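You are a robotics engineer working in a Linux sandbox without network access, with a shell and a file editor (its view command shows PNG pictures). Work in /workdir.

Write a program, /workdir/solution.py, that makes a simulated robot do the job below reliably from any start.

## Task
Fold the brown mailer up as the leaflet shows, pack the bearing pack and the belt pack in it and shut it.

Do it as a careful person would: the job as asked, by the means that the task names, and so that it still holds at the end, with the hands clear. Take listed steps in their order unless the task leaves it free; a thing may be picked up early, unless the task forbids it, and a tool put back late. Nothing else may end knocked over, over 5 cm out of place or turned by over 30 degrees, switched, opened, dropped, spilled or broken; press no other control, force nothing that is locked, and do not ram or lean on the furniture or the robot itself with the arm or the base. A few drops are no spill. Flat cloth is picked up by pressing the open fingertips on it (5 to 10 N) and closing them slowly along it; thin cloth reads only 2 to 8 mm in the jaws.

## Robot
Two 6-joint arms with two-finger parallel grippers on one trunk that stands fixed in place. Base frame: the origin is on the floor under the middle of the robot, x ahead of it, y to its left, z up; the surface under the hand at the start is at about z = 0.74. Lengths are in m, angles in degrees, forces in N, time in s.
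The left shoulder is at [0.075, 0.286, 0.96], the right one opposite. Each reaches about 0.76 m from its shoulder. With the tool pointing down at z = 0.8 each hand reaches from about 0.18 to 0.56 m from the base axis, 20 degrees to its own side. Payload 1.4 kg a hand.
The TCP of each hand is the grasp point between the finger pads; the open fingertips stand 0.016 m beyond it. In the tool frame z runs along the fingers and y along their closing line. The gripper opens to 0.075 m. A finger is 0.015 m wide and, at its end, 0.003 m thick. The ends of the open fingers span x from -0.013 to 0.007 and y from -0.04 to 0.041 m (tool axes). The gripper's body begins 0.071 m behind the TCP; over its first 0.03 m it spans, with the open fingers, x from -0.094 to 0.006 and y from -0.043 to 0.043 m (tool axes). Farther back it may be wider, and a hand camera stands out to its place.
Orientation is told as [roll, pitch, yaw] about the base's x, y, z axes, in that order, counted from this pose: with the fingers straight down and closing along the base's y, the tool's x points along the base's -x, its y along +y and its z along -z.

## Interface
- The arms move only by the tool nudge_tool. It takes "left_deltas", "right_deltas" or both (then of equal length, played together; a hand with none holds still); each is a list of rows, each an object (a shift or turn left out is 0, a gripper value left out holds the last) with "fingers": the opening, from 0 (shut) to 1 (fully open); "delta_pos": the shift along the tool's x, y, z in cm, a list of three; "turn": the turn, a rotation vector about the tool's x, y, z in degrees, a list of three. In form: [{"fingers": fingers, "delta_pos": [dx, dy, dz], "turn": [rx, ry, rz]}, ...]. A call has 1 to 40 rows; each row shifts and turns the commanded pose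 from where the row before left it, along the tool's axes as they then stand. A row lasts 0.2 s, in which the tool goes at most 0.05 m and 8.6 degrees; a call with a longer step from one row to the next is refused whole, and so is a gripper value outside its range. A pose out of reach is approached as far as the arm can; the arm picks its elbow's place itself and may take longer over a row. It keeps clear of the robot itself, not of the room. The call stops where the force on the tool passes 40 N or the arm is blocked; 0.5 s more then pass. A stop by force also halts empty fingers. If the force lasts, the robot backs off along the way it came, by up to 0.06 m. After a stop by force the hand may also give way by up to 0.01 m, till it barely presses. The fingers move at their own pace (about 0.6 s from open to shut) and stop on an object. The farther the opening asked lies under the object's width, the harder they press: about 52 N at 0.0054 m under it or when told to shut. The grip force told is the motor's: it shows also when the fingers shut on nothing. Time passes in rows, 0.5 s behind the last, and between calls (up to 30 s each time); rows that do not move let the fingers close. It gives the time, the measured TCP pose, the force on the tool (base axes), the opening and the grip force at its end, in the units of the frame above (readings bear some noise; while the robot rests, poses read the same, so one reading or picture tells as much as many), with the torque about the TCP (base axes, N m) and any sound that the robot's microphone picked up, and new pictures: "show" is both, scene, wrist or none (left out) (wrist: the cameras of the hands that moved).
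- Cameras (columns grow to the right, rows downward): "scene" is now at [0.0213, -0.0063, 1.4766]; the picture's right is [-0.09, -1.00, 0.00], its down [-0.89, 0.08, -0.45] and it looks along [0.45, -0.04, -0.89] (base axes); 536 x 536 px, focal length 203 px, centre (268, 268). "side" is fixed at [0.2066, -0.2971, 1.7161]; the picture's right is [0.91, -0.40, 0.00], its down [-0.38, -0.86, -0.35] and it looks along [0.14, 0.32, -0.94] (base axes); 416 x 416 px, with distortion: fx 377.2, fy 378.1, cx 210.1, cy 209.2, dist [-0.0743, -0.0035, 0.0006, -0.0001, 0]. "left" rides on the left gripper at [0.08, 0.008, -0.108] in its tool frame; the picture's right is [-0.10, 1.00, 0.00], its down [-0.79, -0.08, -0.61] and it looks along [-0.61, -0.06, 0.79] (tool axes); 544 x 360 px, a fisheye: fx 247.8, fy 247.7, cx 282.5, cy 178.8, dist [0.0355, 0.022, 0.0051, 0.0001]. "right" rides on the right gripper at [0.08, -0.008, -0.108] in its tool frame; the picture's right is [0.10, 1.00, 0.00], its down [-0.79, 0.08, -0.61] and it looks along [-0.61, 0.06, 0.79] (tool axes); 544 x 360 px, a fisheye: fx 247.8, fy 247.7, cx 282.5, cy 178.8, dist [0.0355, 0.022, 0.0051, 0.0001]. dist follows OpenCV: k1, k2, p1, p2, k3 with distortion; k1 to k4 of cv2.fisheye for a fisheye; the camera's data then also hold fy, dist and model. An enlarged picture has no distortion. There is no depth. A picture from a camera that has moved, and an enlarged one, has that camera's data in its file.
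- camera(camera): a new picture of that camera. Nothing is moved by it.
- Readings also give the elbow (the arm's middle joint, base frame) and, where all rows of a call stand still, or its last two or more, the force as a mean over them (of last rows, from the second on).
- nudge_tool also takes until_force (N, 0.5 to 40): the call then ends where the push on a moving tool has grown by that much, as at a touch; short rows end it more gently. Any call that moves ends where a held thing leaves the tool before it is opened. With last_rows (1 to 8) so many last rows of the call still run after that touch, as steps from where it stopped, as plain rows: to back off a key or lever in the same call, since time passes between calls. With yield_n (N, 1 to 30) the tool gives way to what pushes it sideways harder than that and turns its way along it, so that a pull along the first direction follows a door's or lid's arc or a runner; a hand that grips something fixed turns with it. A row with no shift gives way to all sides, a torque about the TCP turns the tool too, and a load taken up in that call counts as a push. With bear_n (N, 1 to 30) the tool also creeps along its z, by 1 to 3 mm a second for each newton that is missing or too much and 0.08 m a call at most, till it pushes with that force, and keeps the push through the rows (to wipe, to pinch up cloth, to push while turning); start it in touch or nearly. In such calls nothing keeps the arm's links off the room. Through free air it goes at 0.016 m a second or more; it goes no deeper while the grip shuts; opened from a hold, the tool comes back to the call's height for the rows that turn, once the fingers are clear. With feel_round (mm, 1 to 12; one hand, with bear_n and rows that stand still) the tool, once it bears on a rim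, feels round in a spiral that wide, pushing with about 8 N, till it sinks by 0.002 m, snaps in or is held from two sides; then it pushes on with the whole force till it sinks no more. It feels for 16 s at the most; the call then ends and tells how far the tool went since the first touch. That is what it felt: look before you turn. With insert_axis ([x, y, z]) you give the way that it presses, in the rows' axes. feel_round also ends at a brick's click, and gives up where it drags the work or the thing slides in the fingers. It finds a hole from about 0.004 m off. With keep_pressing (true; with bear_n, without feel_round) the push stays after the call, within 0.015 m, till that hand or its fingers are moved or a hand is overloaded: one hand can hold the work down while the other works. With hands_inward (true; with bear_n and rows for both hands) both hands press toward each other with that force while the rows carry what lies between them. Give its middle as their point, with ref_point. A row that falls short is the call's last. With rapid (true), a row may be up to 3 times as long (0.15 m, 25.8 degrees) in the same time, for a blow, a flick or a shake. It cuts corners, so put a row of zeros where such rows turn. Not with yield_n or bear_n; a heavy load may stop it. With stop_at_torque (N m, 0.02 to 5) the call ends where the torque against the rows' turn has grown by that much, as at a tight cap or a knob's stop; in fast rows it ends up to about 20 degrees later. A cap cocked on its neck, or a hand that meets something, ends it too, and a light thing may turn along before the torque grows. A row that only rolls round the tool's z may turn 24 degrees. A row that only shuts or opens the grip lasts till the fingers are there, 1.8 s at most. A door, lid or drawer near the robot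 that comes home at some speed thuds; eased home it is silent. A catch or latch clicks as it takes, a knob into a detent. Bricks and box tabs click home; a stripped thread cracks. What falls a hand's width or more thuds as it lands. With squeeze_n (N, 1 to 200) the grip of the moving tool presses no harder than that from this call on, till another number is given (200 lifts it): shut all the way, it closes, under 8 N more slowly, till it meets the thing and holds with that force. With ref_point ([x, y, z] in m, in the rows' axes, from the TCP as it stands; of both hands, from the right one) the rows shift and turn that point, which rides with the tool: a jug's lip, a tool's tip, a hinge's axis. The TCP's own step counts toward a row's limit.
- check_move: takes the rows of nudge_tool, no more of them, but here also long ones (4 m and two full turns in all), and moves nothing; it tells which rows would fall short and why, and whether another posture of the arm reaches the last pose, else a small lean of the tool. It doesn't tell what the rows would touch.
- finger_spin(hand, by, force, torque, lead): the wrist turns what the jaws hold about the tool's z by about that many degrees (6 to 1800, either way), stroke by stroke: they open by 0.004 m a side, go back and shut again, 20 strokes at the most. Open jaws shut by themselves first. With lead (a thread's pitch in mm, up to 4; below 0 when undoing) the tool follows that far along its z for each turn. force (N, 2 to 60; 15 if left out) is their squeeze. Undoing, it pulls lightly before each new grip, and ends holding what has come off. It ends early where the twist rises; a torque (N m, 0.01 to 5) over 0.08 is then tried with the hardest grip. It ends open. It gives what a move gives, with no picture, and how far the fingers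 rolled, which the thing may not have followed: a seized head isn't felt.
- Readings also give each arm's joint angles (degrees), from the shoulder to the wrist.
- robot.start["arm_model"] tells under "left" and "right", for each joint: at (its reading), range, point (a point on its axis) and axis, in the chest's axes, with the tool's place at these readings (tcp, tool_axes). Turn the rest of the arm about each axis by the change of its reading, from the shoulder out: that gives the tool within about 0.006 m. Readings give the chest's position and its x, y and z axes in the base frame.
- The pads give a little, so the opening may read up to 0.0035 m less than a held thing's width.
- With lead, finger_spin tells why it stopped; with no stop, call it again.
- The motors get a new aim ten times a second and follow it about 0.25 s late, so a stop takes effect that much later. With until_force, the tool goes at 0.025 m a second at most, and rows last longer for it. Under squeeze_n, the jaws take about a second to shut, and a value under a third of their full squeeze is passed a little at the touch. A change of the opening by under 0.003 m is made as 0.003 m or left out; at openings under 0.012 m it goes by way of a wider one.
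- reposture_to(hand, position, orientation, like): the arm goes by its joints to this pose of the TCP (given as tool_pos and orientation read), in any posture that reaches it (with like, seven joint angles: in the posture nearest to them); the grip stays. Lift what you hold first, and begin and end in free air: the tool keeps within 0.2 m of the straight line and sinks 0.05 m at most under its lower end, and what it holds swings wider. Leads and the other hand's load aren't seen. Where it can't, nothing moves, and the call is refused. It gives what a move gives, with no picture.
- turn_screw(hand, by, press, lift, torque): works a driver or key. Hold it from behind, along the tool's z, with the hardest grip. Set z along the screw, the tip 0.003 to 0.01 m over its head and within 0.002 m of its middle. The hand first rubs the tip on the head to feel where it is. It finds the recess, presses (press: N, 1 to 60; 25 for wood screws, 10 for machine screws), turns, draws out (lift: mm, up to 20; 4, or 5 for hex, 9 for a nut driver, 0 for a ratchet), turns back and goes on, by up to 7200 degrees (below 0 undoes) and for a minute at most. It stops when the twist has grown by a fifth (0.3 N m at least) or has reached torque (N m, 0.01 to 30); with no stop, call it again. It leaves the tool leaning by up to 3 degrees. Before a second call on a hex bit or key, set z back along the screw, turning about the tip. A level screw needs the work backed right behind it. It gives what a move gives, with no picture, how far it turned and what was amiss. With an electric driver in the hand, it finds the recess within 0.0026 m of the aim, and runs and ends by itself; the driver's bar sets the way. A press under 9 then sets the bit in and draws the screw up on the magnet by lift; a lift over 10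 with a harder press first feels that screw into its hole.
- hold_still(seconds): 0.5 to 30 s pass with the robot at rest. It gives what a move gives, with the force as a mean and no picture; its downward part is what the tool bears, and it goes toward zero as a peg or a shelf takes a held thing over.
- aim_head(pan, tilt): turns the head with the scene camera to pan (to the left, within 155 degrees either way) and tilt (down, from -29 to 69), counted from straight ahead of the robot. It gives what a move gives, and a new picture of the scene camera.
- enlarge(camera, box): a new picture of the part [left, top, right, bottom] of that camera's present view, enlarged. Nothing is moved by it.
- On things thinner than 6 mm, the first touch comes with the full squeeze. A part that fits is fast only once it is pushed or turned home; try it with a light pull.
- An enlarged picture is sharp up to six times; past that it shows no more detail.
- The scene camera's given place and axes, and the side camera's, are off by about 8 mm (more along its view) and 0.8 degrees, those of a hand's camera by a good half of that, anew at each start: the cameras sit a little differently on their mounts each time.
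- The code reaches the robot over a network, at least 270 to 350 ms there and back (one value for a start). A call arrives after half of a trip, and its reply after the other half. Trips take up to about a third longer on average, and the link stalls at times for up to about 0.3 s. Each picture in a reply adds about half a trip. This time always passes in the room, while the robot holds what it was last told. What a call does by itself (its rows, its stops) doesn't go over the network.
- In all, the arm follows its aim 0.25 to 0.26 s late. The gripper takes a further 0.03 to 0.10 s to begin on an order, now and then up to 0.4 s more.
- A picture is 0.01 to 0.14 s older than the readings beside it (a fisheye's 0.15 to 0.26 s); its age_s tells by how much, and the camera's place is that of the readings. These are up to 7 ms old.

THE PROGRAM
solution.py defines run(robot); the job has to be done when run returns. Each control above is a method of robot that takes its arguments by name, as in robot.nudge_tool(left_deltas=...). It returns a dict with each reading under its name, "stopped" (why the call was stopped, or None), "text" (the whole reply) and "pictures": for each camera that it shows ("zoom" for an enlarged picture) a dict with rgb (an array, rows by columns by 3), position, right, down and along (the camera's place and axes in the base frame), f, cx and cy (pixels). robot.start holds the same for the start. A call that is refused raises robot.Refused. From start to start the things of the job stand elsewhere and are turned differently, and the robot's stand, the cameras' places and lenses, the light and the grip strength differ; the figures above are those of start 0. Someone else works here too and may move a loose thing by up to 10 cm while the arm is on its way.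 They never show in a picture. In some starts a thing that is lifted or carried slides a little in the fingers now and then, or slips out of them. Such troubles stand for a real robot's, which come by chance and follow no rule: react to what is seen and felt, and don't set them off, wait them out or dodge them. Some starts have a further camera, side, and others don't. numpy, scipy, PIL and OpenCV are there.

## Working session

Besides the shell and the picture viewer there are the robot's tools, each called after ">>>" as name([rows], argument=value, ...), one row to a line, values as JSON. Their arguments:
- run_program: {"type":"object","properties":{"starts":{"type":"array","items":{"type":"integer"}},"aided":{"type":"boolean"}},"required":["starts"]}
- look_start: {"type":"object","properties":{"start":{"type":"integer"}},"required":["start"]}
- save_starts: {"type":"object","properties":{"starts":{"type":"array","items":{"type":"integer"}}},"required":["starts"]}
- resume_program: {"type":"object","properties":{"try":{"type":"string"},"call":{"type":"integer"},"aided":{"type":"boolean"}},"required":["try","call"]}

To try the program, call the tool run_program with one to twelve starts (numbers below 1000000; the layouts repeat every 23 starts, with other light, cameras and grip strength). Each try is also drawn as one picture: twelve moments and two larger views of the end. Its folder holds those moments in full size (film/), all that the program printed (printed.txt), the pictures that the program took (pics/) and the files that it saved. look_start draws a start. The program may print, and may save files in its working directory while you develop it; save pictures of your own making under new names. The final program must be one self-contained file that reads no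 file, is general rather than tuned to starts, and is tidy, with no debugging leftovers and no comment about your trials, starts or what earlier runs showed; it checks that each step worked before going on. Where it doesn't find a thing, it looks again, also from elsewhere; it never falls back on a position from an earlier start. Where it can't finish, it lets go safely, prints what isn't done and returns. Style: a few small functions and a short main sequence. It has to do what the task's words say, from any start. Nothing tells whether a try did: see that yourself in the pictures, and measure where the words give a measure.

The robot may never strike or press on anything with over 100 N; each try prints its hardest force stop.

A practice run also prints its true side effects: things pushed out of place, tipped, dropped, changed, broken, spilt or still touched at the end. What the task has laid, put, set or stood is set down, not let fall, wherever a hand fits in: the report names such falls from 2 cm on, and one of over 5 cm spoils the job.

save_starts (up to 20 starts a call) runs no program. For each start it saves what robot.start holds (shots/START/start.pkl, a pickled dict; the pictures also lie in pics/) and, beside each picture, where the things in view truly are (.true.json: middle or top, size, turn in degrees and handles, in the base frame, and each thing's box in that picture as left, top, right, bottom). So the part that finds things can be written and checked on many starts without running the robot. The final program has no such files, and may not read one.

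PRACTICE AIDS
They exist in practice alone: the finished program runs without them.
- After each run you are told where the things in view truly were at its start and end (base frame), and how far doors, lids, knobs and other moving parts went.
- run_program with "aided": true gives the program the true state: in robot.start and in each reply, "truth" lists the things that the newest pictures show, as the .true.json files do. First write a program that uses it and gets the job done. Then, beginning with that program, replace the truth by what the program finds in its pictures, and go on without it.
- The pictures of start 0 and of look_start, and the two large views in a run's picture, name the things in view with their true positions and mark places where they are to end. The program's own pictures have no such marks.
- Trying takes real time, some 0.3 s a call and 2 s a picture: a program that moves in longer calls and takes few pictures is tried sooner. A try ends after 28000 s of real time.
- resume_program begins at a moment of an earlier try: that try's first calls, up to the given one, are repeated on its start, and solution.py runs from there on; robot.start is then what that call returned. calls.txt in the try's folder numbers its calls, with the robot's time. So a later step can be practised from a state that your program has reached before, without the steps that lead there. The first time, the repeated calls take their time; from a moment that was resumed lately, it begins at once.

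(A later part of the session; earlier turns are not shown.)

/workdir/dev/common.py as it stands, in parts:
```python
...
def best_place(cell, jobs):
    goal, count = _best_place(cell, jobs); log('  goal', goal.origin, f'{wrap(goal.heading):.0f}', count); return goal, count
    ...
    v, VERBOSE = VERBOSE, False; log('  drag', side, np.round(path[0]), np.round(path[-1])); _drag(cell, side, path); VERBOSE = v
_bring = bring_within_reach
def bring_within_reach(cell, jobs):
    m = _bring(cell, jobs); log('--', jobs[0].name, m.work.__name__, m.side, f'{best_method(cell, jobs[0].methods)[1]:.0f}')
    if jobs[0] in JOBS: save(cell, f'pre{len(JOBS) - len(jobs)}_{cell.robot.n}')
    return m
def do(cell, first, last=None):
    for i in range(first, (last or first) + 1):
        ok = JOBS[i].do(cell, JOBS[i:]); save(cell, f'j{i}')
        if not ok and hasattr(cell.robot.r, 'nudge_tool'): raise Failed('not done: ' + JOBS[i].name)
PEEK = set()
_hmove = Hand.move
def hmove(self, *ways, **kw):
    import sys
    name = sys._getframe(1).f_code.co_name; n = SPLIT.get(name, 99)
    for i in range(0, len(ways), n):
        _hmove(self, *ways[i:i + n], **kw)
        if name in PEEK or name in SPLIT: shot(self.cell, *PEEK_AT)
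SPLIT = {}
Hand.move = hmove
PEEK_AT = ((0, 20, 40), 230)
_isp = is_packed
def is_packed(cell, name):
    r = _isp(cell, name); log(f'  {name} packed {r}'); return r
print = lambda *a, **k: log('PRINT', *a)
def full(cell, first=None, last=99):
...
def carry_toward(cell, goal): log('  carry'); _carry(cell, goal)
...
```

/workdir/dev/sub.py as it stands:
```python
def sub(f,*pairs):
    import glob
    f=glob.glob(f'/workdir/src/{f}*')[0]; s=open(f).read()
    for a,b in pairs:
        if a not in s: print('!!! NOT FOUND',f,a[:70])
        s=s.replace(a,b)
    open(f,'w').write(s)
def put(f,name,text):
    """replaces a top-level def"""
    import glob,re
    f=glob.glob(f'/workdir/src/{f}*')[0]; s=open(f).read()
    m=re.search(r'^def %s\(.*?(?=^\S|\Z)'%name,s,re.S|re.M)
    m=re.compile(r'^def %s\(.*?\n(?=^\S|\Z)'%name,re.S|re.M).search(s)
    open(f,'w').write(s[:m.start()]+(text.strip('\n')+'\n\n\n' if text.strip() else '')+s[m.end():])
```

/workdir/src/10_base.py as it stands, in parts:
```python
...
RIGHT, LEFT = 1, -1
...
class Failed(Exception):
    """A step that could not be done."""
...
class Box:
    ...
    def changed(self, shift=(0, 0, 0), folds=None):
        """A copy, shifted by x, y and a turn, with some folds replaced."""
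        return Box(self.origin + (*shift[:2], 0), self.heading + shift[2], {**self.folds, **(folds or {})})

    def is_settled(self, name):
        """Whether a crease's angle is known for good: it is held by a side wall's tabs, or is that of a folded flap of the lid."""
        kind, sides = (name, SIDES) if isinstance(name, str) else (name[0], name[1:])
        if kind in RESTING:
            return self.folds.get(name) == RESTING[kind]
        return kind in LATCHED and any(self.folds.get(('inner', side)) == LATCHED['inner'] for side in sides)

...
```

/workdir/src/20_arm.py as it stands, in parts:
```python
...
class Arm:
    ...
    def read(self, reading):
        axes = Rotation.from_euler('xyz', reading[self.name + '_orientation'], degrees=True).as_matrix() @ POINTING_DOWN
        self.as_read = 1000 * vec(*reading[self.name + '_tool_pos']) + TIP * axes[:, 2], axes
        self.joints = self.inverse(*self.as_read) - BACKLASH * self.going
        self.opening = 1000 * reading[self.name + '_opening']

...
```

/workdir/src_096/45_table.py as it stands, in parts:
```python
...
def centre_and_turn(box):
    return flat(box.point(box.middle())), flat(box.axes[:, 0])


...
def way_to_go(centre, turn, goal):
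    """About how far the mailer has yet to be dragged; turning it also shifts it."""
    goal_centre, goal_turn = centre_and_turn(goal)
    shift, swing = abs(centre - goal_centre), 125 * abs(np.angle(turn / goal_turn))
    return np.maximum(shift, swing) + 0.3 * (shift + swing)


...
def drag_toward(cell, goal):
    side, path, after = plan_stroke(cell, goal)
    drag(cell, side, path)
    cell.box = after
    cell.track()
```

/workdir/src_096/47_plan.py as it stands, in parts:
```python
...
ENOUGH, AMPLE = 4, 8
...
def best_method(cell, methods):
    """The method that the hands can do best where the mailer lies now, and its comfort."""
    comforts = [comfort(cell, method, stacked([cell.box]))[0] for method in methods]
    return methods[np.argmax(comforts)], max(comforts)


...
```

```bash
cd /workdir && python3 - <<'EOF'
exec(open('/workdir/dev/sub.py').read())
put('47','bring_within_reach','''def bring_within_reach(cell, jobs):
    """Moves the mailer, if need be, to where the first job can be done, and returns the method for it.
    Near the goal, each stroke aims beyond it by what the last one missed, and a little less comfort will do."""
    can_carry, too_late = cell.box.folds.get('front', 0) > 60, cell.box.is_settled(('wing', RIGHT)) and cell.box.folds['lid'] > 15
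    if best_method(cell, jobs[0].methods)[1] < ENOUGH + can_carry and not too_late:
        goal, count = best_place(cell, jobs)
        aim, times_near = goal, 0
        for stroke in range(16):
            least = np.minimum.accumulate([best_method(cell, job.methods)[1] for job in jobs[:count]])
            is_near = way_to_go(*centre_and_turn(cell.box), goal) < 20
            times_near += is_near or stroke > 8
            if least[-1] > ENOUGH + 1 or times_near and least[0] > max(ENOUGH + 1 - times_near, 1):
                break
            if is_near and stroke:
                aim = aim.changed(np.r_[(goal.origin - cell.box.origin)[:2], 0])
            if can_carry:
                carry_toward(cell, aim)
            else:
                drag_toward(cell, goal)
        else:
            raise Failed('the mailer could not be brought to its place')
    return best_method(cell, jobs[0].methods)[0]
''')
EOF
cat src/10_base.py src/20_arm.py; W=150 dev/g.sh 097 101 | tail -22
```

```text
"""Folds the brown mailer as its leaflet shows, packs the two packs and shuts the lid.

Lengths are in mm, angles in degrees, forces in N.  The box frame has its origin on the table under the
middle of the box's floor, X to the box's right, Y toward its lid and Z up.  A side is +1 (right) or -1 (left).
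"""
import copy
import re
from collections import namedtuple
from contextlib import suppress

import cv2
import numpy as np
from scipy.ndimage import map_coordinates
from scipy.optimize import least_squares
from scipy.spatial.transform import Rotation

X, Y, Z = np.eye(3)
RIGHT, LEFT = 1, -1
SIDES = (RIGHT, LEFT)


class Failed(Exception):
    """A step that could not be done."""


def vec(*values):
    return np.array(values, float)


def unit(v):
    return v / np.maximum(np.linalg.norm(v, axis=-1, keepdims=True), 1e-9)


def dot(a, b):
    return (a * b).sum(-1)


def spin(rotation_vector):
    return cv2.Rodrigues(np.radians(np.asarray(rotation_vector, float)))[0]


def spin_of(matrix):
    return Rotation.from_matrix(matrix).as_rotvec(degrees=True)


def sin(angle):
    return np.sin(np.radians(angle))


def cos(angle):
    return np.cos(np.radians(angle))


def bearing(x, y):
    return np.degrees(np.arctan2(y, x))


def wrap(angle):
    return (angle + 180) % 360 - 180


# ---------------------------------------------------------------- the mailer

CARD = 3.0
Panel = namedtuple('Panel', 'parent hinge axis outline')


def blank_panels():
    """The die line.  A panel is named by its kind, and by its side too if it comes in a pair."""
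    def whole(half):
        return np.array(half + [(-x, y) for x, y in half[::-1]], float)

    def strip(x0, y0, x1, y1):
        return [(x0, -y0), (x1, -y1), (x1, y1), (x0, y0)]

    ear = [(85, 54.5), (129.5, 55), (133.4, 58.5), (133, 90.6), (110, 106.5), (85, 107.5)]
    wing = [(77, 113), (82, 113), (89, 116), (103, 126), (115.5, 140), (125.8, 156), (125.7, 188.5), (77, 205.7)]
    inner = [(153.1, 49.5), (208, 46.5), (208, 37), (210.6, 35.5), (210.6, 18.5), (208, 17)]
    panels = {
        'floor': Panel(None, 52.5 * Y, -X, whole([(88.2, -52.5), (88.2, 52.5)])),
        'front': Panel('floor', -52.5 * Y, -X, whole([(85, -52.5), (85, -110), (10.5, -110), (7.5, -102.5), (1, -99.5)])),
        'back': Panel('floor', 52.5 * Y, X, whole([(85, 52.5), (85, 110.5)])),
        'lid': Panel('back', 110.5 * Y, X, whole([(77, 110.5), (77, 212.2)])),
        'tuck': Panel('lid', 212.2 * Y, X, whole([(72.5, 212.2), (72.5, 243), (70, 253), (62, 262), (52, 264.5)]))}
    for side in SIDES:
        for kind, parent, hinge, outline in (
                ('front ear', 'front', 85, [(x, -y) for x, y in ear]),
                ('back ear', 'back', 85, ear),
                ('wing', 'lid', 77, wing),
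                ('outer', 'floor', 88.2, strip(88.2, 53.5, 146.3, 53.5)),
                ('rim', ('outer', side), 146.3, strip(146.3, 49.5, 153.1, 49.5)),
                ('inner', ('rim', side), 153.1, inner + [(x, -y) for x, y in inner[::-1]])):
            panels[kind, side] = Panel(parent, side * hinge * X, -side * Y, np.array(outline) * (side, 1.0))
    return panels


def border(outline, spacing=4):
    """Points along an outline and the outward normal at each."""
    turning = np.sign(cv2.contourArea(outline.astype('float32'), True))
    points, normals = [], []
    for a, b in zip(outline, np.roll(outline, -1, 0)):
        count = int(np.linalg.norm(b - a) / spacing)
        points += [[*(a + (b - a) * (i + 0.5) / count), 0] for i in range(count)]
        normals += [turning * unit(vec(b[1] - a[1], a[0] - b[0], 0))] * count
    return np.array(points), np.array(normals)


def stencil(outline):
    mask = np.zeros((1200, 1200), 'uint8')
    return cv2.fillPoly(mask, [np.round(outline * 2 + 600).astype('int32')], 1).astype(bool)


def within(name, points):
    """Which points of the die line's plane lie on a panel."""
    u, v = np.clip(points[:, :2] * 2 + 600.5, 0, 1199).astype(int).T
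    return STENCILS[name][v, u]


PANELS = blank_panels()
CREASES = list(PANELS)[1:]              # the floor's fold is how far the mailer has rocked onto its back wall
BORDERS = {name: border(panel.outline) for name, panel in PANELS.items()}
STENCILS = {name: stencil(panel.outline) for name, panel in PANELS.items()}
IS_CUT = np.concatenate([~np.any([within(other, points + 0.9 * normals) for other in PANELS if other != name], 0)
                         for name, (points, normals) in BORDERS.items()])
LATCHED = {'front': 90, 'back': 90, 'front ear': 90, 'back ear': 90, 'outer': 90, 'rim': 81, 'inner': 99}
STEEPEST = {'front': 95, 'back': 95}    # these walls spring back from any more
RESTING = {'wing': 103, 'tuck': 55}     # where the lid's flaps stay once they are folded
MIDDLE = vec(0, 45, 0)                  # the flat blank's centre of mass


class Box:
    """Where the mailer lies, the direction of its Y, and how far each crease is folded."""

    def __init__(self, origin, heading, folds=None):
        self.origin, self.heading, self.folds = np.array(origin, float), heading, dict(folds or {})
        self.axes = spin((heading - 90) * Z)

    def point(self, local):
        return self.origin + np.asarray(local) @ self.axes.T

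    def local(self, point):
        return (np.asarray(point) - self.origin) @ self.axes

    def changed(self, shift=(0, 0, 0), folds=None):
        """A copy, shifted by x, y and a turn, with some folds replaced."""
        return Box(self.origin + (*shift[:2], 0), self.heading + shift[2], {**self.folds, **(folds or {})})

    def is_settled(self, name):
        """Whether a crease's angle is known for good: it is held by a side wall's tabs, or is that of a folded flap of the lid."""
        kind, sides = (name, SIDES) if isinstance(name, str) else (name[0], name[1:])
        if kind in RESTING:
            return self.folds.get(name) == RESTING[kind]
        return kind in LATCHED and any(self.folds.get(('inner', side)) == LATCHED['inner'] for side in sides)

    def frames(self):
        """For each panel, the map from the die line to its mid-plane in the base frame."""
        frames = {None: (self.axes, self.origin + CARD / 2 * Z)}
        for name, panel in PANELS.items():
            axes, origin = frames[panel.parent]
            fold = spin(panel.axis * self.folds.get(name, 0))
            frames[name] = axes @ fold, origin + axes @ (panel.hinge - fold @ panel.hinge)
        del frames[None]
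        return frames

    def edges(self):
        """Points on all panels' borders, their outward normals and their panels' normals."""
        parts = [(BORDERS[name][0] @ axes.T + origin, BORDERS[name][1] @ axes.T, np.tile(axes[:, 2], (len(BORDERS[name][0]), 1)))
                 for name, (axes, origin) in self.frames().items()]
        return [np.vstack(part) for part in zip(*parts)]

    def middle(self):
        """About where the centre of mass lies, in the box frame."""
        return MIDDLE * (1 + 2 * cos(self.folds.get('back', 0))) / 3

    def first_hit(self, eye, points):
        """At what share of the way from the eye to each point the card is met (inf for never)."""
        nearest = np.full(len(points), np.inf)
        for name, (axes, origin) in self.frames().items():
            start, rays = (eye - origin) @ axes, (points - eye) @ axes
            share = -start[2] / (rays[:, 2] + 1e-9)
            nearest = np.where(within(name, start + rays * share[:, None]) & (share > 0), np.minimum(nearest, share), nearest)
        return nearest


# ---------------------------------------------------------------- the arms

LIMITS = vec([-148, 173], [-88, 118], [2, 175], [-88, 88], [2, 178], [-118, 118])
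UPPER_ARM, FOREARM, FOREARM_BEND, WRIST, HAND, HAND_OFFSET, TIP = 264, 252.3, 13.76, 74, 182.3, 44, 16
MOTOR_GIVE = np.degrees(0.001 / vec(60, 60, 50, 10, 10, 10))    # degrees per N mm; this shows in the readings
WRIST_GIVE = vec(0, 0, 0, 0.0012, 0.0012, 0.0012)               # degrees per N mm; this does not
FRICTION_LAG = vec(0.28, 0.3, 0.28, 0.7, 0.75, 0.75)            # by which an unloaded joint trails its command
LOAD_FRICTION = 0.12
WEIGHTS = vec(0, 26, 20, 9.8, 9.8, 9.8)                         # what each joint carries, reckoned at the hand
BACKLASH = 0.1
TRUNK_CORNER = vec(140, 440, 855)
POINTING_DOWN = np.diag([-1.0, 1.0, -1.0])
NO_FORCE = np.zeros(3)
Way = namedtuple('Way', 'tip tool force grip', defaults=(NO_FORCE, None))


def tool(sail=0, back=0, out=0):
    """The right hand's axes in the box frame.  The fingers' slanted edge (the sail) first points along Y;
    the hand then leans back toward -Y and out toward X, and the whole is turned about Z by `sail`."""
    return spin(sail * Z) @ spin(out * Y) @ spin(back * X) @ spin(90 * Z) @ POINTING_DOWN


class Arm:
    """Kinematics of one arm, with its errors of build, and the pose that it was last told."""

    def __init__(self, side):
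        self.side, self.name = side, 'right' if side == RIGHT else 'left'
        self.shoulder = vec(60, -300 * side, 960)
        self.errors = np.zeros((6, 3))      # six joint zeros, base shift and turn, camera shift and turn
        self.friction, self.going, self.turning_point = FRICTION_LAG.copy(), np.zeros(6), np.zeros(6)
        self.most_lead = 148                # a command that is too far ahead of the hand is taken for a blocked arm
        self.as_read = self.joints = self.opening = self.command = self.aim = None

    def forward(self, q):
        """The fingertips' nominal place, the tool's axes, and the joints' torques for a force at a point.  Takes arrays too."""
        swing, lift, elbow, bend, yaw, roll = np.moveaxis(q, -1, 0)[..., None]
        out, across = cos(swing) * X + self.side * sin(swing) * Y, cos(swing) * Y - self.side * sin(swing) * X
        upper_arm, forearm, along, ahead = (sin(angle) * out + cos(angle) * Z for angle in (
            lift, lift + elbow - FOREARM_BEND, lift + elbow + bend, lift + elbow + bend + 90))
        joints = np.cumsum([self.shoulder + 0 * out, 20 * out, UPPER_ARM * upper_arm, FOREARM * forearm, WRIST * along, 0 * out], 0)
        yaw, roll = self.side * (yaw - 90), self.side * roll
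        unrolled, tool_z = cos(yaw) * across + sin(yaw) * along, cos(yaw) * along - sin(yaw) * across
        tool_x, tool_y = cos(roll) * ahead + sin(roll) * unrolled, cos(roll) * unrolled - sin(roll) * ahead
        joint_axes = np.array([self.side * Z + 0 * out, across, across, across, self.side * ahead, self.side * tool_z])
        return (joints[-1] + HAND * tool_z + HAND_OFFSET * tool_x, np.stack([tool_x, tool_y, tool_z], -1),
                lambda force, point: np.moveaxis(dot(np.cross(joint_axes, point - joints), force), 0, -1))

    def inverse(self, tip, axes):
        """The joint angles for a pose, or for an array of poses."""
        tool_x, tool_y, tool_z = np.moveaxis(axes, -1, 0)
        wrist = tip - HAND * tool_z - HAND_OFFSET * tool_x - self.shoulder
        out = unit(wrist * (1, 1, 0))
        pitch = bearing(tool_z[..., 2], dot(tool_z, out)) % 360
        yaw = np.degrees(np.arcsin(np.clip(dot(tool_z, np.cross(Z, out)), -1, 1)))
        unrolled = cos(pitch)[..., None] * out - sin(pitch)[..., None] * Z
        roll = bearing(dot(unrolled, tool_x), -dot(unrolled, tool_y))
        r, z = dot(wrist, out) - 20 - WRIST * sin(pitch), wrist[..., 2] - WRIST * cos(pitch)
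        elbow = np.degrees(np.arccos(np.clip((r * r + z * z - UPPER_ARM ** 2 - FOREARM ** 2) / (2 * UPPER_ARM * FOREARM), -1, 1)))
        lift = bearing(z, r) - bearing(UPPER_ARM + FOREARM * cos(elbow), FOREARM * sin(elbow))
        elbow += FOREARM_BEND
        return np.stack([self.side * bearing(out[..., 0], out[..., 1]), lift, elbow, pitch - lift - elbow,
                         90 - self.side * yaw, self.side * roll], -1)

    def torques(self, q, force=NO_FORCE):
        """The joints' torques from the arm's weight, and for a push of the fingertips."""
        tip, axes, torques = self.forward(q)
        return WEIGHTS * torques(-Z, tip - axes @ vec(35, 0, 140)), torques(force, tip)

    def give(self, q, force):
        """By how much the soft joints give under a push of the fingertips."""
        return (MOTOR_GIVE + WRIST_GIVE) * self.torques(q, force)[1]

    def sag(self, q):
        return WRIST_GIVE * self.torques(q)[0]

    def lag(self, q, force=NO_FORCE):
        weight, push = self.torques(q, force)
        return self.friction + LOAD_FRICTION * MOTOR_GIVE * abs(weight - push)

    def pose(self, q=None, errors=None):
        """Where the fingertips and the tool truly are at these joint readings."""
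        q, errors = self.joints if q is None else q, self.errors if errors is None else errors
        tip, axes, _ = self.forward(q + errors[:2].ravel() + self.sag(q))
        tilt = spin(errors[3])
        return self.shoulder + errors[2] + tilt @ (tip - self.shoulder), tilt @ axes

    def solve(self, way):
        tilt = spin(-self.errors[3])
        q = self.inverse(self.shoulder + tilt @ (way.tip - self.shoulder - self.errors[2]), tilt @ way.tool)
        return q - self.errors[:2].ravel() - self.sag(q)

    def outline(self, way, q):
        """Outermost points of the hand, its camera and the wrist."""
        width = 37 + (self.opening if way.grip is None else way.grip) / 2
        points = [way.tip + way.tool @ vec(*point) for point in (
            (0, 0, 0), (-81, width, -86), (-81, -width, -86), (6, width, -86), (6, -width, -86), (100, 0, -128), (-HAND_OFFSET, 0, -HAND))]
        pitch = q[..., 1:4].sum(-1, keepdims=True)
        return np.array(points + [points[-1] - WRIST * (sin(pitch) * unit((points[-1] - self.shoulder) * (1, 1, 0)) + cos(pitch) * Z)])

    def from_trunk(self, tip, axes, grip):
        """How far the hand keeps from the trunk, as the robot reckons it."""
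        width = 12 + (self.opening if grip is None else grip) / 2
        balls = vec([101, 0, -146, 24], [-86, width, -79, 41], [-86, -width, -79, 41], [-20, 17, -69, 73], [-20, -17, -69, 73],
                    [-47, 0, -137, 58], [-HAND_OFFSET, 0, -HAND, 52])
        beyond = abs(tip[..., None] + axes @ balls[:, :3].T) - TRUNK_CORNER[:, None]
        return np.min(np.linalg.norm(np.maximum(beyond, 0), axis=-2) - balls[:, 3], -1)

    def margin(self, way):
        """What the arm has to spare at a pose: degrees to a joint's limit, or steps of 3 mm to its full stretch or the trunk."""
        q = self.inverse(way.tip, way.tool)
        told = self.forward(q + self.give(q, way.force)) if np.any(way.force) else way
        stretch = (UPPER_ARM + FOREARM) * (cos(6) - cos((q[..., 2] - FOREARM_BEND) / 2))
        return np.min([np.minimum(q - LIMITS[:, 0], LIMITS[:, 1] - q).min(-1), stretch / 3, self.from_trunk(*told[:2], way.grip) / 3], 0)

    def read(self, reading):
        axes = Rotation.from_euler('xyz', reading[self.name + '_orientation'], degrees=True).as_matrix() @ POINTING_DOWN
        self.as_read = 1000 * vec(*reading[self.name + '_tool_pos']) + TIP * axes[:, 2], axes
        self.joints = self.inverse(*self.as_read) - BACKLASH * self.going
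        self.opening = 1000 * reading[self.name + '_opening']

    def steps(self, ways, pace):
        """The poses, one for each row, on straight lines through the ways."""
        steps, last = [], self.aim
        for way in ways:
            turn, swing = spin_of(last.tool.T @ way.tool), abs(self.inverse(*way[:2]) - self.inverse(*last[:2]))[:5].max()
            count = int(np.ceil(max(max(np.linalg.norm(way.tip - last.tip), 4.5 * swing) / pace, np.linalg.norm(turn) / 7,
                                    np.linalg.norm(way.force - last.force) / 4, 1)))
            steps += [Way(last.tip + (way.tip - last.tip) * share, last.tool @ spin(turn * share),
                          last.force + (way.force - last.force) * share, way.grip)
                      for share in np.arange(1, count + 1) / count]
            last = way
        return steps

    def glide(self, way):
        """The poses, one for each row, on a straight line in joint space."""
        start, end = self.solve(self.aim), self.solve(way)
        poses = [self.pose(start + (end - start) * share) for share in np.linspace(0, 1, 9)]
        count = 1 + int(8 * max(max(np.linalg.norm(b[0] - a[0]) / 44, np.linalg.norm(spin_of(a[1].T @ b[1])) / 7.8)
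                                for a, b in zip(poses, poses[1:])))
        return [Way(*self.pose(start + (end - start) * i / count), grip=way.grip) for i in range(1, count)] + [way]

    def rows(self, steps):
        """Rows for the steps, each with the state after it.  The command leads each joint by its friction
        and by what the soft joint gives under the step's force."""
        rows, (point, axes), going, turning_point = [], self.command, self.going, self.turning_point
        for step in steps:
            q = self.solve(step)
            moving = (abs(q - turning_point) > 0.3) | ((q - turning_point) * going > 0)
            going, turning_point = np.where(moving, np.sign(q - turning_point), going), np.where(moving, q, turning_point)
            give = self.give(q, step.force)
            lead = np.linalg.norm(self.forward(q + give)[0] - self.forward(q)[0])
            told = q + going * self.lag(q, step.force) + give / max(1, lead / self.most_lead)
            tip, new_axes, _ = self.forward(np.clip(told, LIMITS[:, 0] + 1, LIMITS[:, 1] - 1))
            shift, turn = (tip - TIP * new_axes[:, 2] - point) @ axes, spin_of(axes.T @ new_axes)
            share = 1 / max(1, np.linalg.norm(shift) / 49, np.linalg.norm(turn) / 8.5)
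            point, axes = point + axes @ shift * share, axes @ spin(turn * share)
            row = {'delta_pos': list(shift * share / 10), 'turn': list(turn * share)}
            rows.append((row if step.grip is None else {**row, 'fingers': step.grip / 75}, ((point, axes), step, going, turning_point)))
        return rows

    def learn_lag(self, travel):
        """After a move through free air, notes how far the joints that moved have stayed behind."""
        point, axes = self.command
        behind = self.inverse(point + TIP * axes[:, 2], axes) - self.joints
        self.friction += 0.3 * np.clip(behind * self.going - self.lag(self.joints), -0.5, 0.5) * (travel * self.going > 1.5)


 seen [422.5 -69.1 743.7] 0.5 
 [317] TRUE [0.427, -0.071, 0.741] 1.0 tilt 0 lid=2 tuck=57
 seen [422.6 -68.5 743.7] 0.9 lid=3 tuck=34
 seen [422.7 -68.4 743.7] 0.9 tuck=55
-- fold the wings fold_wings -1 12
 [322] TRUE [0.422, -0.067, 0.742] 1.0 tilt 0 back=90
 seen [417.1 -65.2 743.7] 0.9 
 [346] TRUE [0.423, -0.054, 0.741] 0.0 tilt 0 lid=22 tuck=35 wingR=104
 seen [418.9 -52.3 743.7] -0.1 lid=23
-- shut the lid shut_lid 1 20
 [349] TRUE [0.421, -0.055, 0.741] 1.0 tilt 0 back=90 wingL=103
 seen [416.9 -52.4 743.7] 0.9 
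 [359] TRUE [0.429, -0.059, 0.741] 5.0 tilt 0 lid=50 tuck=36
 seen [423.7 -56.3 743.7] 5.0 lid=53 tuck=35
 seen [423.7 -56.3 743.7] 5.0 lid=50
PRINT shut the lid: the result is not as it should be
-- shut the lid shut_lid 1 20
 [364] TRUE [0.426, -0.06, 0.741] 6.0 tilt 0 back=91
 seen [421.3 -57.4 743.7] 6.0 
 [373] TRUE [0.427, -0.061, 0.741] 8.0 tilt 0 front=89 lid=92 tuck=88
 seen [422.3 -58.8 743.7] 7.8 lid=116
ALL DONE 374 1041s
```

```bash
cd /workdir && cat src/30_vision.py src/45_table.py src/50_setup.py
```

```text
# ---------------------------------------------------------------- pictures

def table_colour(red, blue, light):
    """The greenest of the colours that fill a good part of a picture."""
    plausible = (light > 4.1) & (red > -0.3) & (red < 0.2) & (blue > -0.5) & (blue < -0.13)
    if plausible.sum() < 500:
        return -0.1, -0.3, 4.8
    centre = np.sort(red[plausible])[min(red.size // 60, plausible.sum() // 2)]
    for _ in range(3):
        near = plausible & (abs(red - centre) < 0.05)
        centre = np.median(red[near])
    return [np.median(part[near]) for part in (red, blue, light)]


class View:
    """A picture with its camera.  `red` and `blue` are log colour ratios, counted from the table's green."""

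    def __init__(self, picture, arm=None):
        self.lens = {key: picture.get(key) for key in ('f', 'fy', 'cx', 'cy', 'dist', 'model')}
        self.told = 1000 * vec(*picture['position']), np.c_[picture['right'], picture['down'], picture['along']]
        self.arm, self.joints, self.hand = arm, arm and arm.joints, arm and arm.as_read
        self.eye, self.axes = self.told
        logs = np.log(cv2.GaussianBlur(picture['rgb'].astype('float32'), (0, 0), 0.7) + 4)
        self.light, red, blue = logs[..., 1], logs[..., 0] - logs[..., 1], logs[..., 2] - logs[..., 1]
        table = table_colour(red, blue, self.light)
        self.red, self.blue, self.table_light = red - table[0], blue - table[1], table[2]

    def correct(self, errors):
        """Sets the camera's true place, from its arm's errors or from its own shift and turn."""
        eye, axes = self.told
        if self.arm:
            (told_tip, told_tool), (tip, true_tool) = self.hand, self.arm.pose(self.joints, errors)
            eye = tip + true_tool @ ((eye - told_tip) @ told_tool + errors[4])
            self.eye, self.axes = eye, true_tool @ spin(errors[5]) @ told_tool.T @ axes
        else:
            self.eye, self.axes = eye + errors[0], spin(errors[1]) @ axes
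        return self

    def project(self, points):
        x, y, z = np.moveaxis((points - self.eye) @ self.axes, -1, 0)
        lens = self.lens
        if lens['model'] == 'fisheye':
            radius = np.hypot(x, y) + 1e-9
            angle = np.arctan2(radius, z)
            scale = angle * np.polyval([*lens['dist'][::-1], 1], angle ** 2) / radius
        else:
            scale = 1 / np.maximum(z, 1)
        return np.stack([lens['cx'] + lens['f'] * x * scale, lens['cy'] + (lens['fy'] or lens['f']) * y * scale], -1)

    def sample(self, pixels, *channels):
        where = [pixels[..., 1] - 0.5, pixels[..., 0] - 0.5]
        return [map_coordinates(getattr(self, name), where, order=1, cval=np.nan) for name in channels or ('red', 'blue', 'light')]


def is_table(red, blue, light):
    return (abs(red) < 0.1) & (abs(blue) < 0.12) & (light > 3.3)


def is_card(red, blue, light):
    return (red > 0.29) & (red < 0.62) & (blue < -0.06) & (blue > -0.42) & (light > 3.2)


CELL = 3
GRID = np.stack(np.meshgrid(np.arange(-100, 900, CELL), np.arange(-900, 800, CELL), indexing='ij'), -1)


def from_above(view, height):
    """The view's colours on a level grid."""
    return view.sample(view.project(np.dstack([GRID, np.full(GRID.shape[:2], height)])))


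def search_mailer(view, box, turn=180):
    """The place and heading at which the mailer, folded like `box`, fits the picture best, and the share of it that does."""
    height, middle = box.origin[2] + CARD, box.point(MIDDLE)
    colours = from_above(view, height)
    evidence = is_card(*colours).astype('float32') - is_table(*colours)
    half, best = 100, (0, box)
    for heading in box.heading + np.arange(-turn, turn, 4):
        turned = Box(middle - spin((heading - 90) * Z) @ MIDDLE, heading, box.folds)
        shape = np.zeros((2 * half + 1, 2 * half + 1), 'float32')
        for name, (axes, origin) in turned.frames().items():
            rays = origin + PANELS[name].outline @ axes[:, :2].T - view.eye
            corners = (view.eye + rays * (height - view.eye[2]) / rays[:, 2:] - middle) / CELL + half
            cv2.fillPoly(shape, [np.round(corners[:, 1::-1]).astype('int32')], 1)
        scores = cv2.filter2D(evidence, -1, 2 * shape - cv2.dilate(shape, np.ones((11, 11))), borderType=cv2.BORDER_CONSTANT)
        spot = np.unravel_index(scores.argmax(), scores.shape)
        if scores[spot] / shape.sum() > best[0]:
            best = scores[spot] / shape.sum(), turned.changed((*GRID[spot] - middle[:2], 0))
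    return best


Pack = namedtuple('Pack', 'length width berth is_its_colour')
PACK_HEIGHT = 17
PACKS = {'belt pack': Pack(70, 48, 27, lambda red, blue, light: (blue > 0.4) & (red < 0.05)),
         'bearing pack': Pack(64, 38, -30, lambda red, blue, light: (red > 0.64) & (blue < -0.3))}


def is_pale(view, red, blue, light):
    """A pack's label, or the glare on it."""
    return (blue + 0.3 * red > 0.1) & (light > view.table_light - 0.45)


def pack_outlines(view, pack, level):
    """Outlines on a level of what has a pack's colour: by itself, and with the pale label and glare near it or farther round."""
    red, blue, light = from_above(view, level)
    own = pack.is_its_colour(red, blue, light).astype('uint8')
    pale = is_pale(view, red, blue, light)
    masks = [cv2.morphologyEx(own, cv2.MORPH_CLOSE, np.ones((11, 11)))]
    masks += [cv2.morphologyEx(own | pale & cv2.dilate(own, np.ones((size, size))), cv2.MORPH_CLOSE, np.ones((3, 3))) for size in (23, 55)]
    return [[cv2.convexHull(GRID[c[:, 0, 1], c[:, 0, 0]].astype('float32'))
             for c in cv2.findContours(mask, cv2.RETR_EXTERNAL, cv2.CHAIN_APPROX_NONE)[0] if len(c) > 30] for mask in masks]


def sight_pack(views, pack, height):
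    """The frame of what is most like a pack on the table, X along its length.  Its footprint is what its outline
    covers both at its foot and at its top."""
    best, least = None, 22
    ring = np.array([(x * (pack.length / 2 + 25), y * (pack.width / 2 + 25), 0) for x in (-1, -0.5, 0, 0.5, 1) for y in (-1, 1)])
    for view in views:
        for feet, tops in zip(pack_outlines(view, pack, height), pack_outlines(view, pack, height + PACK_HEIGHT)):
            for area, common in (cv2.intersectConvexConvex(foot, top) for foot in feet for top in tops):
                if area > 0.6 * pack.length * pack.width:
                    centre, size, angle = cv2.minAreaRect(common)
                    frame = Box((*centre, height), angle + 90 * (size[0] > size[1]))
                    misfit = (abs(max(size) + 2 - pack.length) + abs(min(size) + 2 - pack.width) + 25 * (1 - area / np.prod(size))
                              + np.linalg.norm(frame.origin - view.eye) / view.lens['f'] * 3)
                    if misfit < least and is_table(*view.sample(view.project(frame.point(ring)))).mean() > 0.25:
                        best, least = frame, misfit
    return best


Match = namedtuple('Match', 'index face normal pixel')


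def edge_points(box, match):
    points, _, faces = box.edges()
    return points[match.index] + faces[match.index] * match.face[:, None]


def match_outline(view, box, reach, is_beyond):
    """Pairs points of the box's silhouette with the steps from card to what lies beyond, within `reach` pixels of them."""
    points, outward, faces = box.edges()
    pixels = view.project(points)
    along = unit(view.project(points + np.cross(outward, faces)) - pixels)
    normal = along[:, ::-1] * (1, -1)
    normal *= np.sign(((view.project(points + outward) - pixels) * normal).sum(1, keepdims=True))
    face = CARD / 2 * np.sign(((view.project(points + faces) - pixels) * normal).sum(1))
    points = points + faces * face[:, None]
    index = np.flatnonzero(np.isinf(box.first_hit(view.eye, points + 3 * outward)) & np.isinf(box.first_hit(view.eye, points + 7 * outward)))
    pixels, normal, offsets = view.project(points[index]), normal[index], np.arange(-reach - 3, reach + 3.1, 0.5)
    colours = view.sample(pixels[:, None] + normal[:, None] * offsets[:, None])
    red = np.nan_to_num(colours[0])
    step = np.where(is_card(*colours)[:, :-12] & is_beyond(*colours)[:, 12:], red[:, 4:-8] - red[:, 8:-4], 0)
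    near = abs(offsets[6:-6] - offsets[6:-6][(step - 0.002 * abs(offsets[6:-6])).argmax(1), None]) < 2.1
    weight = np.maximum(step * near, 0) ** 2
    found = weight.max(1) > 0.08 ** 2
    offset = (weight @ offsets[6:-6])[found] / weight.sum(1)[found] + 0.35
    return Match(index[found], face[index][found], normal[found], pixels[found] + normal[found] * offset[:, None])


def misfit(view, points, match):
    return ((view.project(points) - match.pixel) * match.normal).sum(1)


def sight_blank(view, box):
    """Finds the flat blank's outline in a view whose camera is known only roughly: its points and their pixels."""
    probe, nudge, doubts = copy.copy(view), np.zeros(6), vec(15, 15, 15, 4, 4, 4)

    def residuals(nudge):
        probe.eye, probe.axes = view.eye + nudge[:3], spin(nudge[3:]) @ view.axes
        return np.r_[misfit(probe, points, match), nudge / doubts]

    for reach in (40, 25, 12, 6, 3, 3):
        match = match_outline(probe, box, reach, is_table)
        points = edge_points(box, match)
        nudge = least_squares(residuals, nudge, loss='cauchy', f_scale=max(0.7, reach / 5)).x
        errors = residuals(nudge)[:-6]
    good = abs(errors) < 1.5
    if good.sum() < 70 or good.mean() < 0.8 or abs(nudge / doubts).max() > 3.5:
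        return None
    keep = np.flatnonzero(good)[::max(1, good.sum() // 90)]
    return box.local(points[keep]), Match(*(part[keep] for part in match))


class Likeness:
    """Scores how well a mailer explains a picture: by the card that it covers, and by the dark lines of its cut edges."""

    def __init__(self, view):
        self.view = view
        lines = cv2.morphologyEx(view.light, cv2.MORPH_BLACKHAT, np.ones((7, 7)))
        self.card = cv2.morphologyEx(((view.red > 0.31) & (view.light > 2.9)).astype('uint8'), cv2.MORPH_CLOSE, np.ones((5, 5))) > 0
        self.table = is_table(view.red, view.blue, view.light) & ~self.card
        self.worth = (1.3 * self.card - 0.7 * self.table - 0.3).astype('float32')
        self.lines = cv2.GaussianBlur(np.clip(4 * lines - 0.5, 0, 1) * self.card, (0, 0), 2)

    def cover(self, box):
        mask = np.zeros(self.card.shape, 'uint8')
        for name, (axes, origin) in box.frames().items():
            corners = np.round(8 * self.view.project(origin + PANELS[name].outline @ axes[:, :2].T) - 4).astype('int32')
            cv2.fillPoly(mask, [corners], 1, shift=3)
        return mask

    def score(self, box):
        points, outward, _ = (part[IS_CUT] for part in box.edges())
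        facing = np.clip(2 * dot(outward, unit(self.view.eye - points)), 0, 1) * (box.first_hit(self.view.eye, points + outward) > 1)
        column, row = np.clip(self.view.project(points), 0, vec(*self.card.shape[::-1]) - 1).astype(int).T
        return cv2.sumElems(self.worth * self.cover(box))[0] + 40 * facing @ self.lines[row, column]

    def flaw(self, box):
        """The share of the mailer's area that is seen to be table, or by which the card is seen to reach beyond it."""
        cover, margin = self.cover(box), np.ones((9, 9))
        blobs = cv2.connectedComponents(self.card.astype('uint8'))[1]
        beyond = np.isin(blobs, blobs[self.card & (cover > 0)]) & (cv2.dilate(cover, margin, iterations=4) > cv2.dilate(cover, margin))
        beyond &= cv2.dilate(self.table.astype('uint8'), margin, iterations=2) > 0
        return ((self.table & (cv2.erode(cover, margin) > 0)).sum() + beyond.sum()) / max(1, cover.sum())


def fit_folds(likeness, box, worked, alone):
    """Fits the mailer's place and its folds to a picture; the creases just worked on may have any angle,
    and the others may have given a little, unless the first are to be fitted alone.  Returns the merit and the mailer."""
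    def moved(change):
        return box.changed(change[:3], {name: min(box.folds.get(name, 0) + turn, STEEPEST.get(name, 180)) for name, turn in zip(creases, change[3:])})

    def merit(guess):
        return likeness.score(guess) - sum(abs(guess.folds[name] - expected.get(name, 0)) * (1.5 if name in worked else 5) for name in creases)

    view, expected = likeness.view, box.folds
    creases = [name for name in CREASES if (name in worked or name in expected and not alone) and not box.is_settled(name)]
    doubts = [15] * 3 + [1.5 if name == 'front' or 'ear' in name[0] else 15 for name in creases]
    for side in (side for side in SIDES if ('inner', side) in creases and ('inner', side) in worked):
        box = max((box.changed(folds={('outer', side): outer, ('rim', side): 0.42 * curl, ('inner', side): 0.58 * curl})
                   for outer in range(20, 91, 10) for curl in (0, 60, 90, 120, 179)), key=merit)
    for reaches, stride in (((25, 12), 5), ((8, 4), 3), ((3,), 1.5)):
        for reach in reaches:
            match = match_outline(view, box, reach, lambda red, blue, light: red < 0.25)
            box = moved(least_squares(lambda change: np.r_[misfit(view, edge_points(moved(change), match), match), change / doubts],
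                                      np.zeros(len(doubts)), loss='cauchy', f_scale=max(0.7, reach / 5), max_nfev=6).x)
        for name in creases:
            angles = [box.folds[name] + stride * step for step in range(-3, 4)]
            if stride > 4:
                angles += list(range(-50 if 'ear' in name[0] else -10, 125, 5) if name in worked else expected[name] + np.arange(-30, 21, 5))
            box = max((box.changed(folds={name: angle}) for angle in np.minimum(angles, STEEPEST.get(name, 180))), key=merit)
    return merit(box), box


def fit_mailer(view, box, worked, alone):
    """The mailer as a picture shows it, or None where the picture belies the fit.  Once its front wall is up,
    it may have rocked onto a back wall that is only half raised."""
    likeness, back = Likeness(view), box.folds.get('back', 0)
    rocks = (0, back) if box.folds.get('front', 0) > 50 > back else (0,)
    box = max((fit_folds(likeness, box.changed(folds={'floor': rock}), worked, alone) for rock in rocks), key=lambda fit: fit[0])[1]
    return box if likeness.flaw(box) < 0.03 and likeness.card[likeness.cover(box) > 0].mean() > 0.35 else None


ARM_DOUBT = vec([1, 1.5, 1.5], [2.5, 2.5, 2.5], [5, 5, 5], [1, 1, 1], [4, 4, 4], [0.5, 0.5, 0.5])
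HEAD_DOUBT = vec([10, 10, 15], [0.9, 0.9, 0.9])


def adjust(sightings, arms, head_errors, table):
    """Fits the arms' and cameras' errors, the table's height and the blank's places to all sightings.
    Each sighting is (box, view, points of the blank, match).  Returns the head's errors and the last box."""
    boxes = list({id(box): box for box, *_ in sightings}.values())
    doubts = np.vstack([HEAD_DOUBT, ARM_DOUBT, ARM_DOUBT, [[60, 60, 20]] * len(boxes)])

    def unpack(values):
        rows = values[1:].reshape(-1, 3) * doubts
        placed = {id(box): Box((*box.origin[:2] + shift[:2], table + 5 * values[0]), box.heading + shift[2])
                  for box, shift in zip(boxes, rows[14:])}
        return {None: rows[:2], arms[RIGHT]: rows[2:8], arms[LEFT]: rows[8:14]}, placed

    def residuals(values):
        errors, placed = unpack(values)
        return np.concatenate([values] + [
            (0.3 if view.arm else 0.6) * misfit(view.correct(errors[view.arm]), placed[id(box)].point(points), match)
            for box, view, points, match in sightings])

    known = np.vstack([head_errors, arms[RIGHT].errors, arms[LEFT].errors, np.zeros((len(boxes), 3))])
    errors, placed = unpack(least_squares(residuals, np.r_[0, (known / doubts).ravel()], max_nfev=8).x)
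    for arm in arms.values():
        arm.errors = errors[arm]
    return errors[None], placed[id(boxes[-1])]


# ---------------------------------------------------------------- the table, and dragging the mailer about on it
# Places on the table are complex numbers here.

def flat(points):
    return points[..., 0] + 1j * points[..., 1]


def raised(place, height):
    return np.stack(np.broadcast_arrays(np.real(place), np.imag(place), height), -1)


class Table:
    """The table's front edge and right end, and the room on it.  The last of the views is the head's, which alone gives the edge."""

    def __init__(self, views, box):
        level, places = box.origin[2], flat(GRID)
        greens = [is_table(*from_above(view, level)) & (abs(places - flat(view.eye)) < 1.8 * (view.eye[2] - level)) for view in views]
        green = cv2.morphologyEx(np.any(greens, 0).astype('uint8'), cv2.MORPH_OPEN, np.ones((5, 5)))
        card = np.isfinite(box.first_hit(box.origin + 1e5 * Z, raised(places.ravel(), 0))).reshape(green.shape)
        card = cv2.dilate(card.astype('uint8'), np.ones((7, 7)))
        labels = cv2.connectedComponents(green | card)[1]
        top = labels == labels[card > 0][0]
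        bare = top & (green > 0)
        normals = np.exp(1j * np.radians(np.arange(-70, 70, 0.25)))
        depths = (places[bare & greens[-1]][::3] / normals[:, None]).real
        edges = np.percentile(depths, 0.05, axis=1)
        front = ((depths < edges[:, None] + 10).sum(1) * (edges > 0)).argmax()
        self.inward, self.edge = normals[front], edges[front] - CELL / 2
        self.end = np.percentile((places[bare] / self.inward).imag, 0.3)
        self.free = top | (self.depth(places) < 8)
        self.clear(0, 0)

    def depth(self, places):
        """How far behind the front edge."""
        return (places / self.inward).real - self.edge

    def from_end(self, places):
        """How far to the left of the right end, where a wall stands."""
        return (places / self.inward).imag - self.end

    def clear(self, place, radius):
        self.free |= abs(flat(GRID) - place) < radius
        outside, inside = (cv2.distanceTransform(mask.astype('uint8'), cv2.DIST_L2, 5) for mask in (self.free, ~self.free))
        self.distances = CELL * (outside - inside)

    def room(self, places, height=0):
        """How far it is to the nearest thing that is not to be moved; such things are low, or lean away."""
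        index = [np.clip(((part - first) / CELL + 0.5).astype(int), 0, size - 1)
                 for part, first, size in zip((places.real, places.imag), GRID[0, 0], GRID.shape)]
        return np.minimum(self.distances[tuple(index)] + 0.25 * height, self.from_end(places))


GYRATION, DRAG_FORCE, CARD_FRICTION = 150, 6, 0.35
DRAG_SPOTS = np.array([complex(x, y) for x in range(-180, 181, 30) for y in range(-30, 31, 30) if abs(x) != 90] +
                      [complex(x, y) for x in range(-60, 61, 30) for y in (-85, 80, 125, 155, 185)])


def footprint(box):
    """Points of the mailer's outline seen from above, from its centre of mass."""
    hull = cv2.convexHull(box.local(box.edges()[0])[:, :2].astype('float32'))[:, 0]
    return flat(border(cv2.approxPolyDP(hull, 3, True)[:, 0].astype(float), 22)[0] - box.middle())


def centre_and_turn(box):
    return flat(box.point(box.middle())), flat(box.axes[:, 0])


def room_for(cell, places):
    return np.min([cell.table.room(places)] + [abs(places - flat(pack.origin)) - 40 for pack in cell.packs.values()], 0)


def way_to_go(centre, turn, goal):
    """About how far the mailer has yet to be dragged; turning it also shifts it."""
    goal_centre, goal_turn = centre_and_turn(goal)
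    shift, swing = abs(centre - goal_centre), 125 * abs(np.angle(turn / goal_turn))
    return np.maximum(shift, swing) + 0.3 * (shift + swing)


def plan_stroke(cell, goal):
    """The best stroke of one fingertip, behind which the card trails: the hand, the tip's path and the mailer after it."""
    table, box = cell.table, cell.box
    centre, turn = centre_and_turn(box)
    spots = DRAG_SPOTS[((DRAG_SPOTS.imag < 40) | (box.folds.get('back', 0) < 5)) & ((DRAG_SPOTS.imag > -40) | (box.folds.get('front', 0) < 5))]
    lever = (spots - flat(box.middle()))[:, None, None]
    pull, length = np.exp(1j * np.radians(np.arange(0, 360, 15)))[:, None], np.r_[0:320:10]
    rate = (pull * lever.conj()).imag / (abs(lever) ** 2 + GYRATION ** 2) + 1e-9
    turns = turn * np.exp(1j * rate * length)
    centres = centre + (pull - 1j * rate * lever) * (turns - turn) / (1j * rate)
    tips = centres + turns * lever
    rooms = np.min([room_for(cell, centres + turns * point) for point in footprint(box)], 0)
    safe = ((rooms >= min(14, rooms[0, 0, 0] - 3)) & (table.depth(centres) > min(60, table.depth(centre) - 3))
            & (table.depth(tips) > 12) & (table.from_end(tips) > 90))
    costs = []
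    for arm in cell.arms.values():
        reach = tips - flat(arm.shoulder)
        fine = safe & (abs(reach) > 220) & (abs(reach) < 620) & (table.room(tips + 60 * reach / abs(reach)) > 25)
        for height, force in ((45, 0), (CARD, DRAG_FORCE)):
            fine[fine] = arm.margin(reaching(arm, raised(tips[fine], box.origin[2] + height), force * raised(CARD_FRICTION * (pull * turns)[fine], -1))) > 5.5
        costs.append(np.where(np.cumprod(fine, -1), way_to_go(centres, turns, goal) + 0.03 * length + 0.01 * abs(reach), np.inf))
    hand, spot, way, end = np.unravel_index(np.argmin(costs), np.shape(costs))
    if end == 0:
        raise Failed('there is no room to move the mailer')
    after = box.changed((0, 0, np.degrees(np.angle(turns[spot, way, end] / turn))))
    after.origin += raised(centres[spot, way, end] - centre_and_turn(after)[0], 0)
    return SIDES[hand], tips[spot, way, :end + 1], after


def reaching(arm, point, force=NO_FORCE):
    """A way to a point with the sail away from the shoulder, leaning back as far as the distance needs.  Takes arrays too."""
    reach = flat(point - arm.shoulder)
    angles = np.stack([np.angle(reach, deg=True) - 90, np.interp(abs(reach), (250, 340, 430, 630), (-10, 0, 0, 38))], -1)
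    return Way(point, Rotation.from_euler('ZX', angles, degrees=True).as_matrix() @ tool(), force, SHUT)


def drag(cell, side, path):
    """Presses a fingertip on the card and draws it along the path."""
    arm = cell.arms[side]
    points = [raised(place, cell.box.origin[2] + CARD) for place in (*path, 1.6 * path[-1] - 0.6 * path[-2])]
    cell.fly({side: [reaching(arm, points[0] + 45 * Z)]})
    cell.move(side, *[reaching(arm, points[0] + height * Z, -force * Z) for height, force in ((10, 0), (0, 0), (0, 0), (0, DRAG_FORCE))], pace=12)
    offset = (arm.pose()[0] - points[0]) * (1, 1, 0)
    cell.move(side, *[reaching(arm, b + offset, DRAG_FORCE * (CARD_FRICTION * unit(b - a) - Z)) for a, b in zip(points, points[1:])],
              reaching(arm, points[-1] + offset, DRAG_FORCE * (CARD_FRICTION * unit(points[-1] - points[-2]) - Z)),
              reaching(arm, points[-1] + offset), reaching(arm, points[-1] + offset + 45 * Z), pace=15)
    cell.park(side)


def drag_toward(cell, goal):
    side, path, after = plan_stroke(cell, goal)
    drag(cell, side, path)
    cell.box = after
    cell.track()


# ---------------------------------------------------------------- getting ready

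def find_blank(cell):
    """Finds the flat blank from the head, turning the head to other directions if need be."""
    for pan in (None, -10, -50, 30):
        if pan is not None:
            cell.head = View(cell.robot.aim_head(pan=pan, tilt=62)['pictures']['scene'])
        share, box = search_mailer(cell.overview(), cell.box or Box((400, 0, 740), 0))
        if share > 0.5:
            view = cell.look(box.point(MIDDLE), 270)
            sighting = sight_blank(view, box)
            if sighting:
                cell.sightings.append((box, view, *sighting))
                return recalibrate(cell)
    raise Failed('the flat mailer was not found')


def recalibrate(cell):
    last = cell.sightings[-1][0]
    cell.head_errors, cell.box = adjust(cell.sightings, cell.arms, cell.head_errors, 740)
    cell.sightings = [(cell.box if box is last else box, *rest) for box, *rest in cell.sightings]
    for arm in cell.arms.values():
        arm.aim = Way(*arm.pose())


LOOKOUTS = [((50, -50, 140), tool(0, 0, 0)), ((110, -20, 120), tool(10, 0, 35)), ((70, 10, 110), tool(90, 35, 0)),
            ((50, -70, 120), tool(55, 0, -15)), ((30, -70, 130), tool(-5, 30, 0))]


def calibrate(cell, side):
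    """Looks at the blank from the hand in several postures and fits the arm's errors.  Tells whether it saw enough."""
    arm = cell.arms[side]
    toward = (cell.box.point(MIDDLE) - arm.shoulder) * (1, 1, 0)
    spot = arm.shoulder + unit(toward) * np.clip(np.linalg.norm(toward) - 30, 360, 450)
    frame = Box((*spot[:2], cell.box.origin[2]), bearing(*toward[:2]) - 40 * side)
    for point, axes in LOOKOUTS:
        way = placed(frame, side, Way(vec(*point), axes, grip=OPEN))
        if arm.margin(way) < 2:
            continue
        cell.fly({side: [way]})
        view = cell.look_from_hand(side)
        sighting = sight_blank(view, cell.box)
        if sighting:
            cell.sightings.append((cell.box, view, *sighting))
            if sum(view.arm is arm for _, view, *_ in cell.sightings) == 1:
                recalibrate(cell)
    cell.park(side)
    recalibrate(cell)
    return sum(box is cell.box and view.arm is arm for box, view, *_ in cell.sightings) > 1


def get_ready(cell):
    for side in SIDES:
        cell.repose(side)
    find_blank(cell)
    for side in SIDES:
        calibrate(cell, side)
    views = [view.correct(view.arm.errors) for _, view, *_ in cell.sightings if view.arm] + [cell.look_from_hand(RIGHT), cell.overview()]
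    cell.table = Table(views, cell.box)
    find_packs(cell, views, PACKS)


def look_closely(cell, jobs):
    """Brings the blank to where the folding begins, and fits the arms' errors once more there."""
    bring_within_reach(cell, jobs[1:])
    find_blank(cell)
    return all([calibrate(cell, side) for side in SIDES])
```

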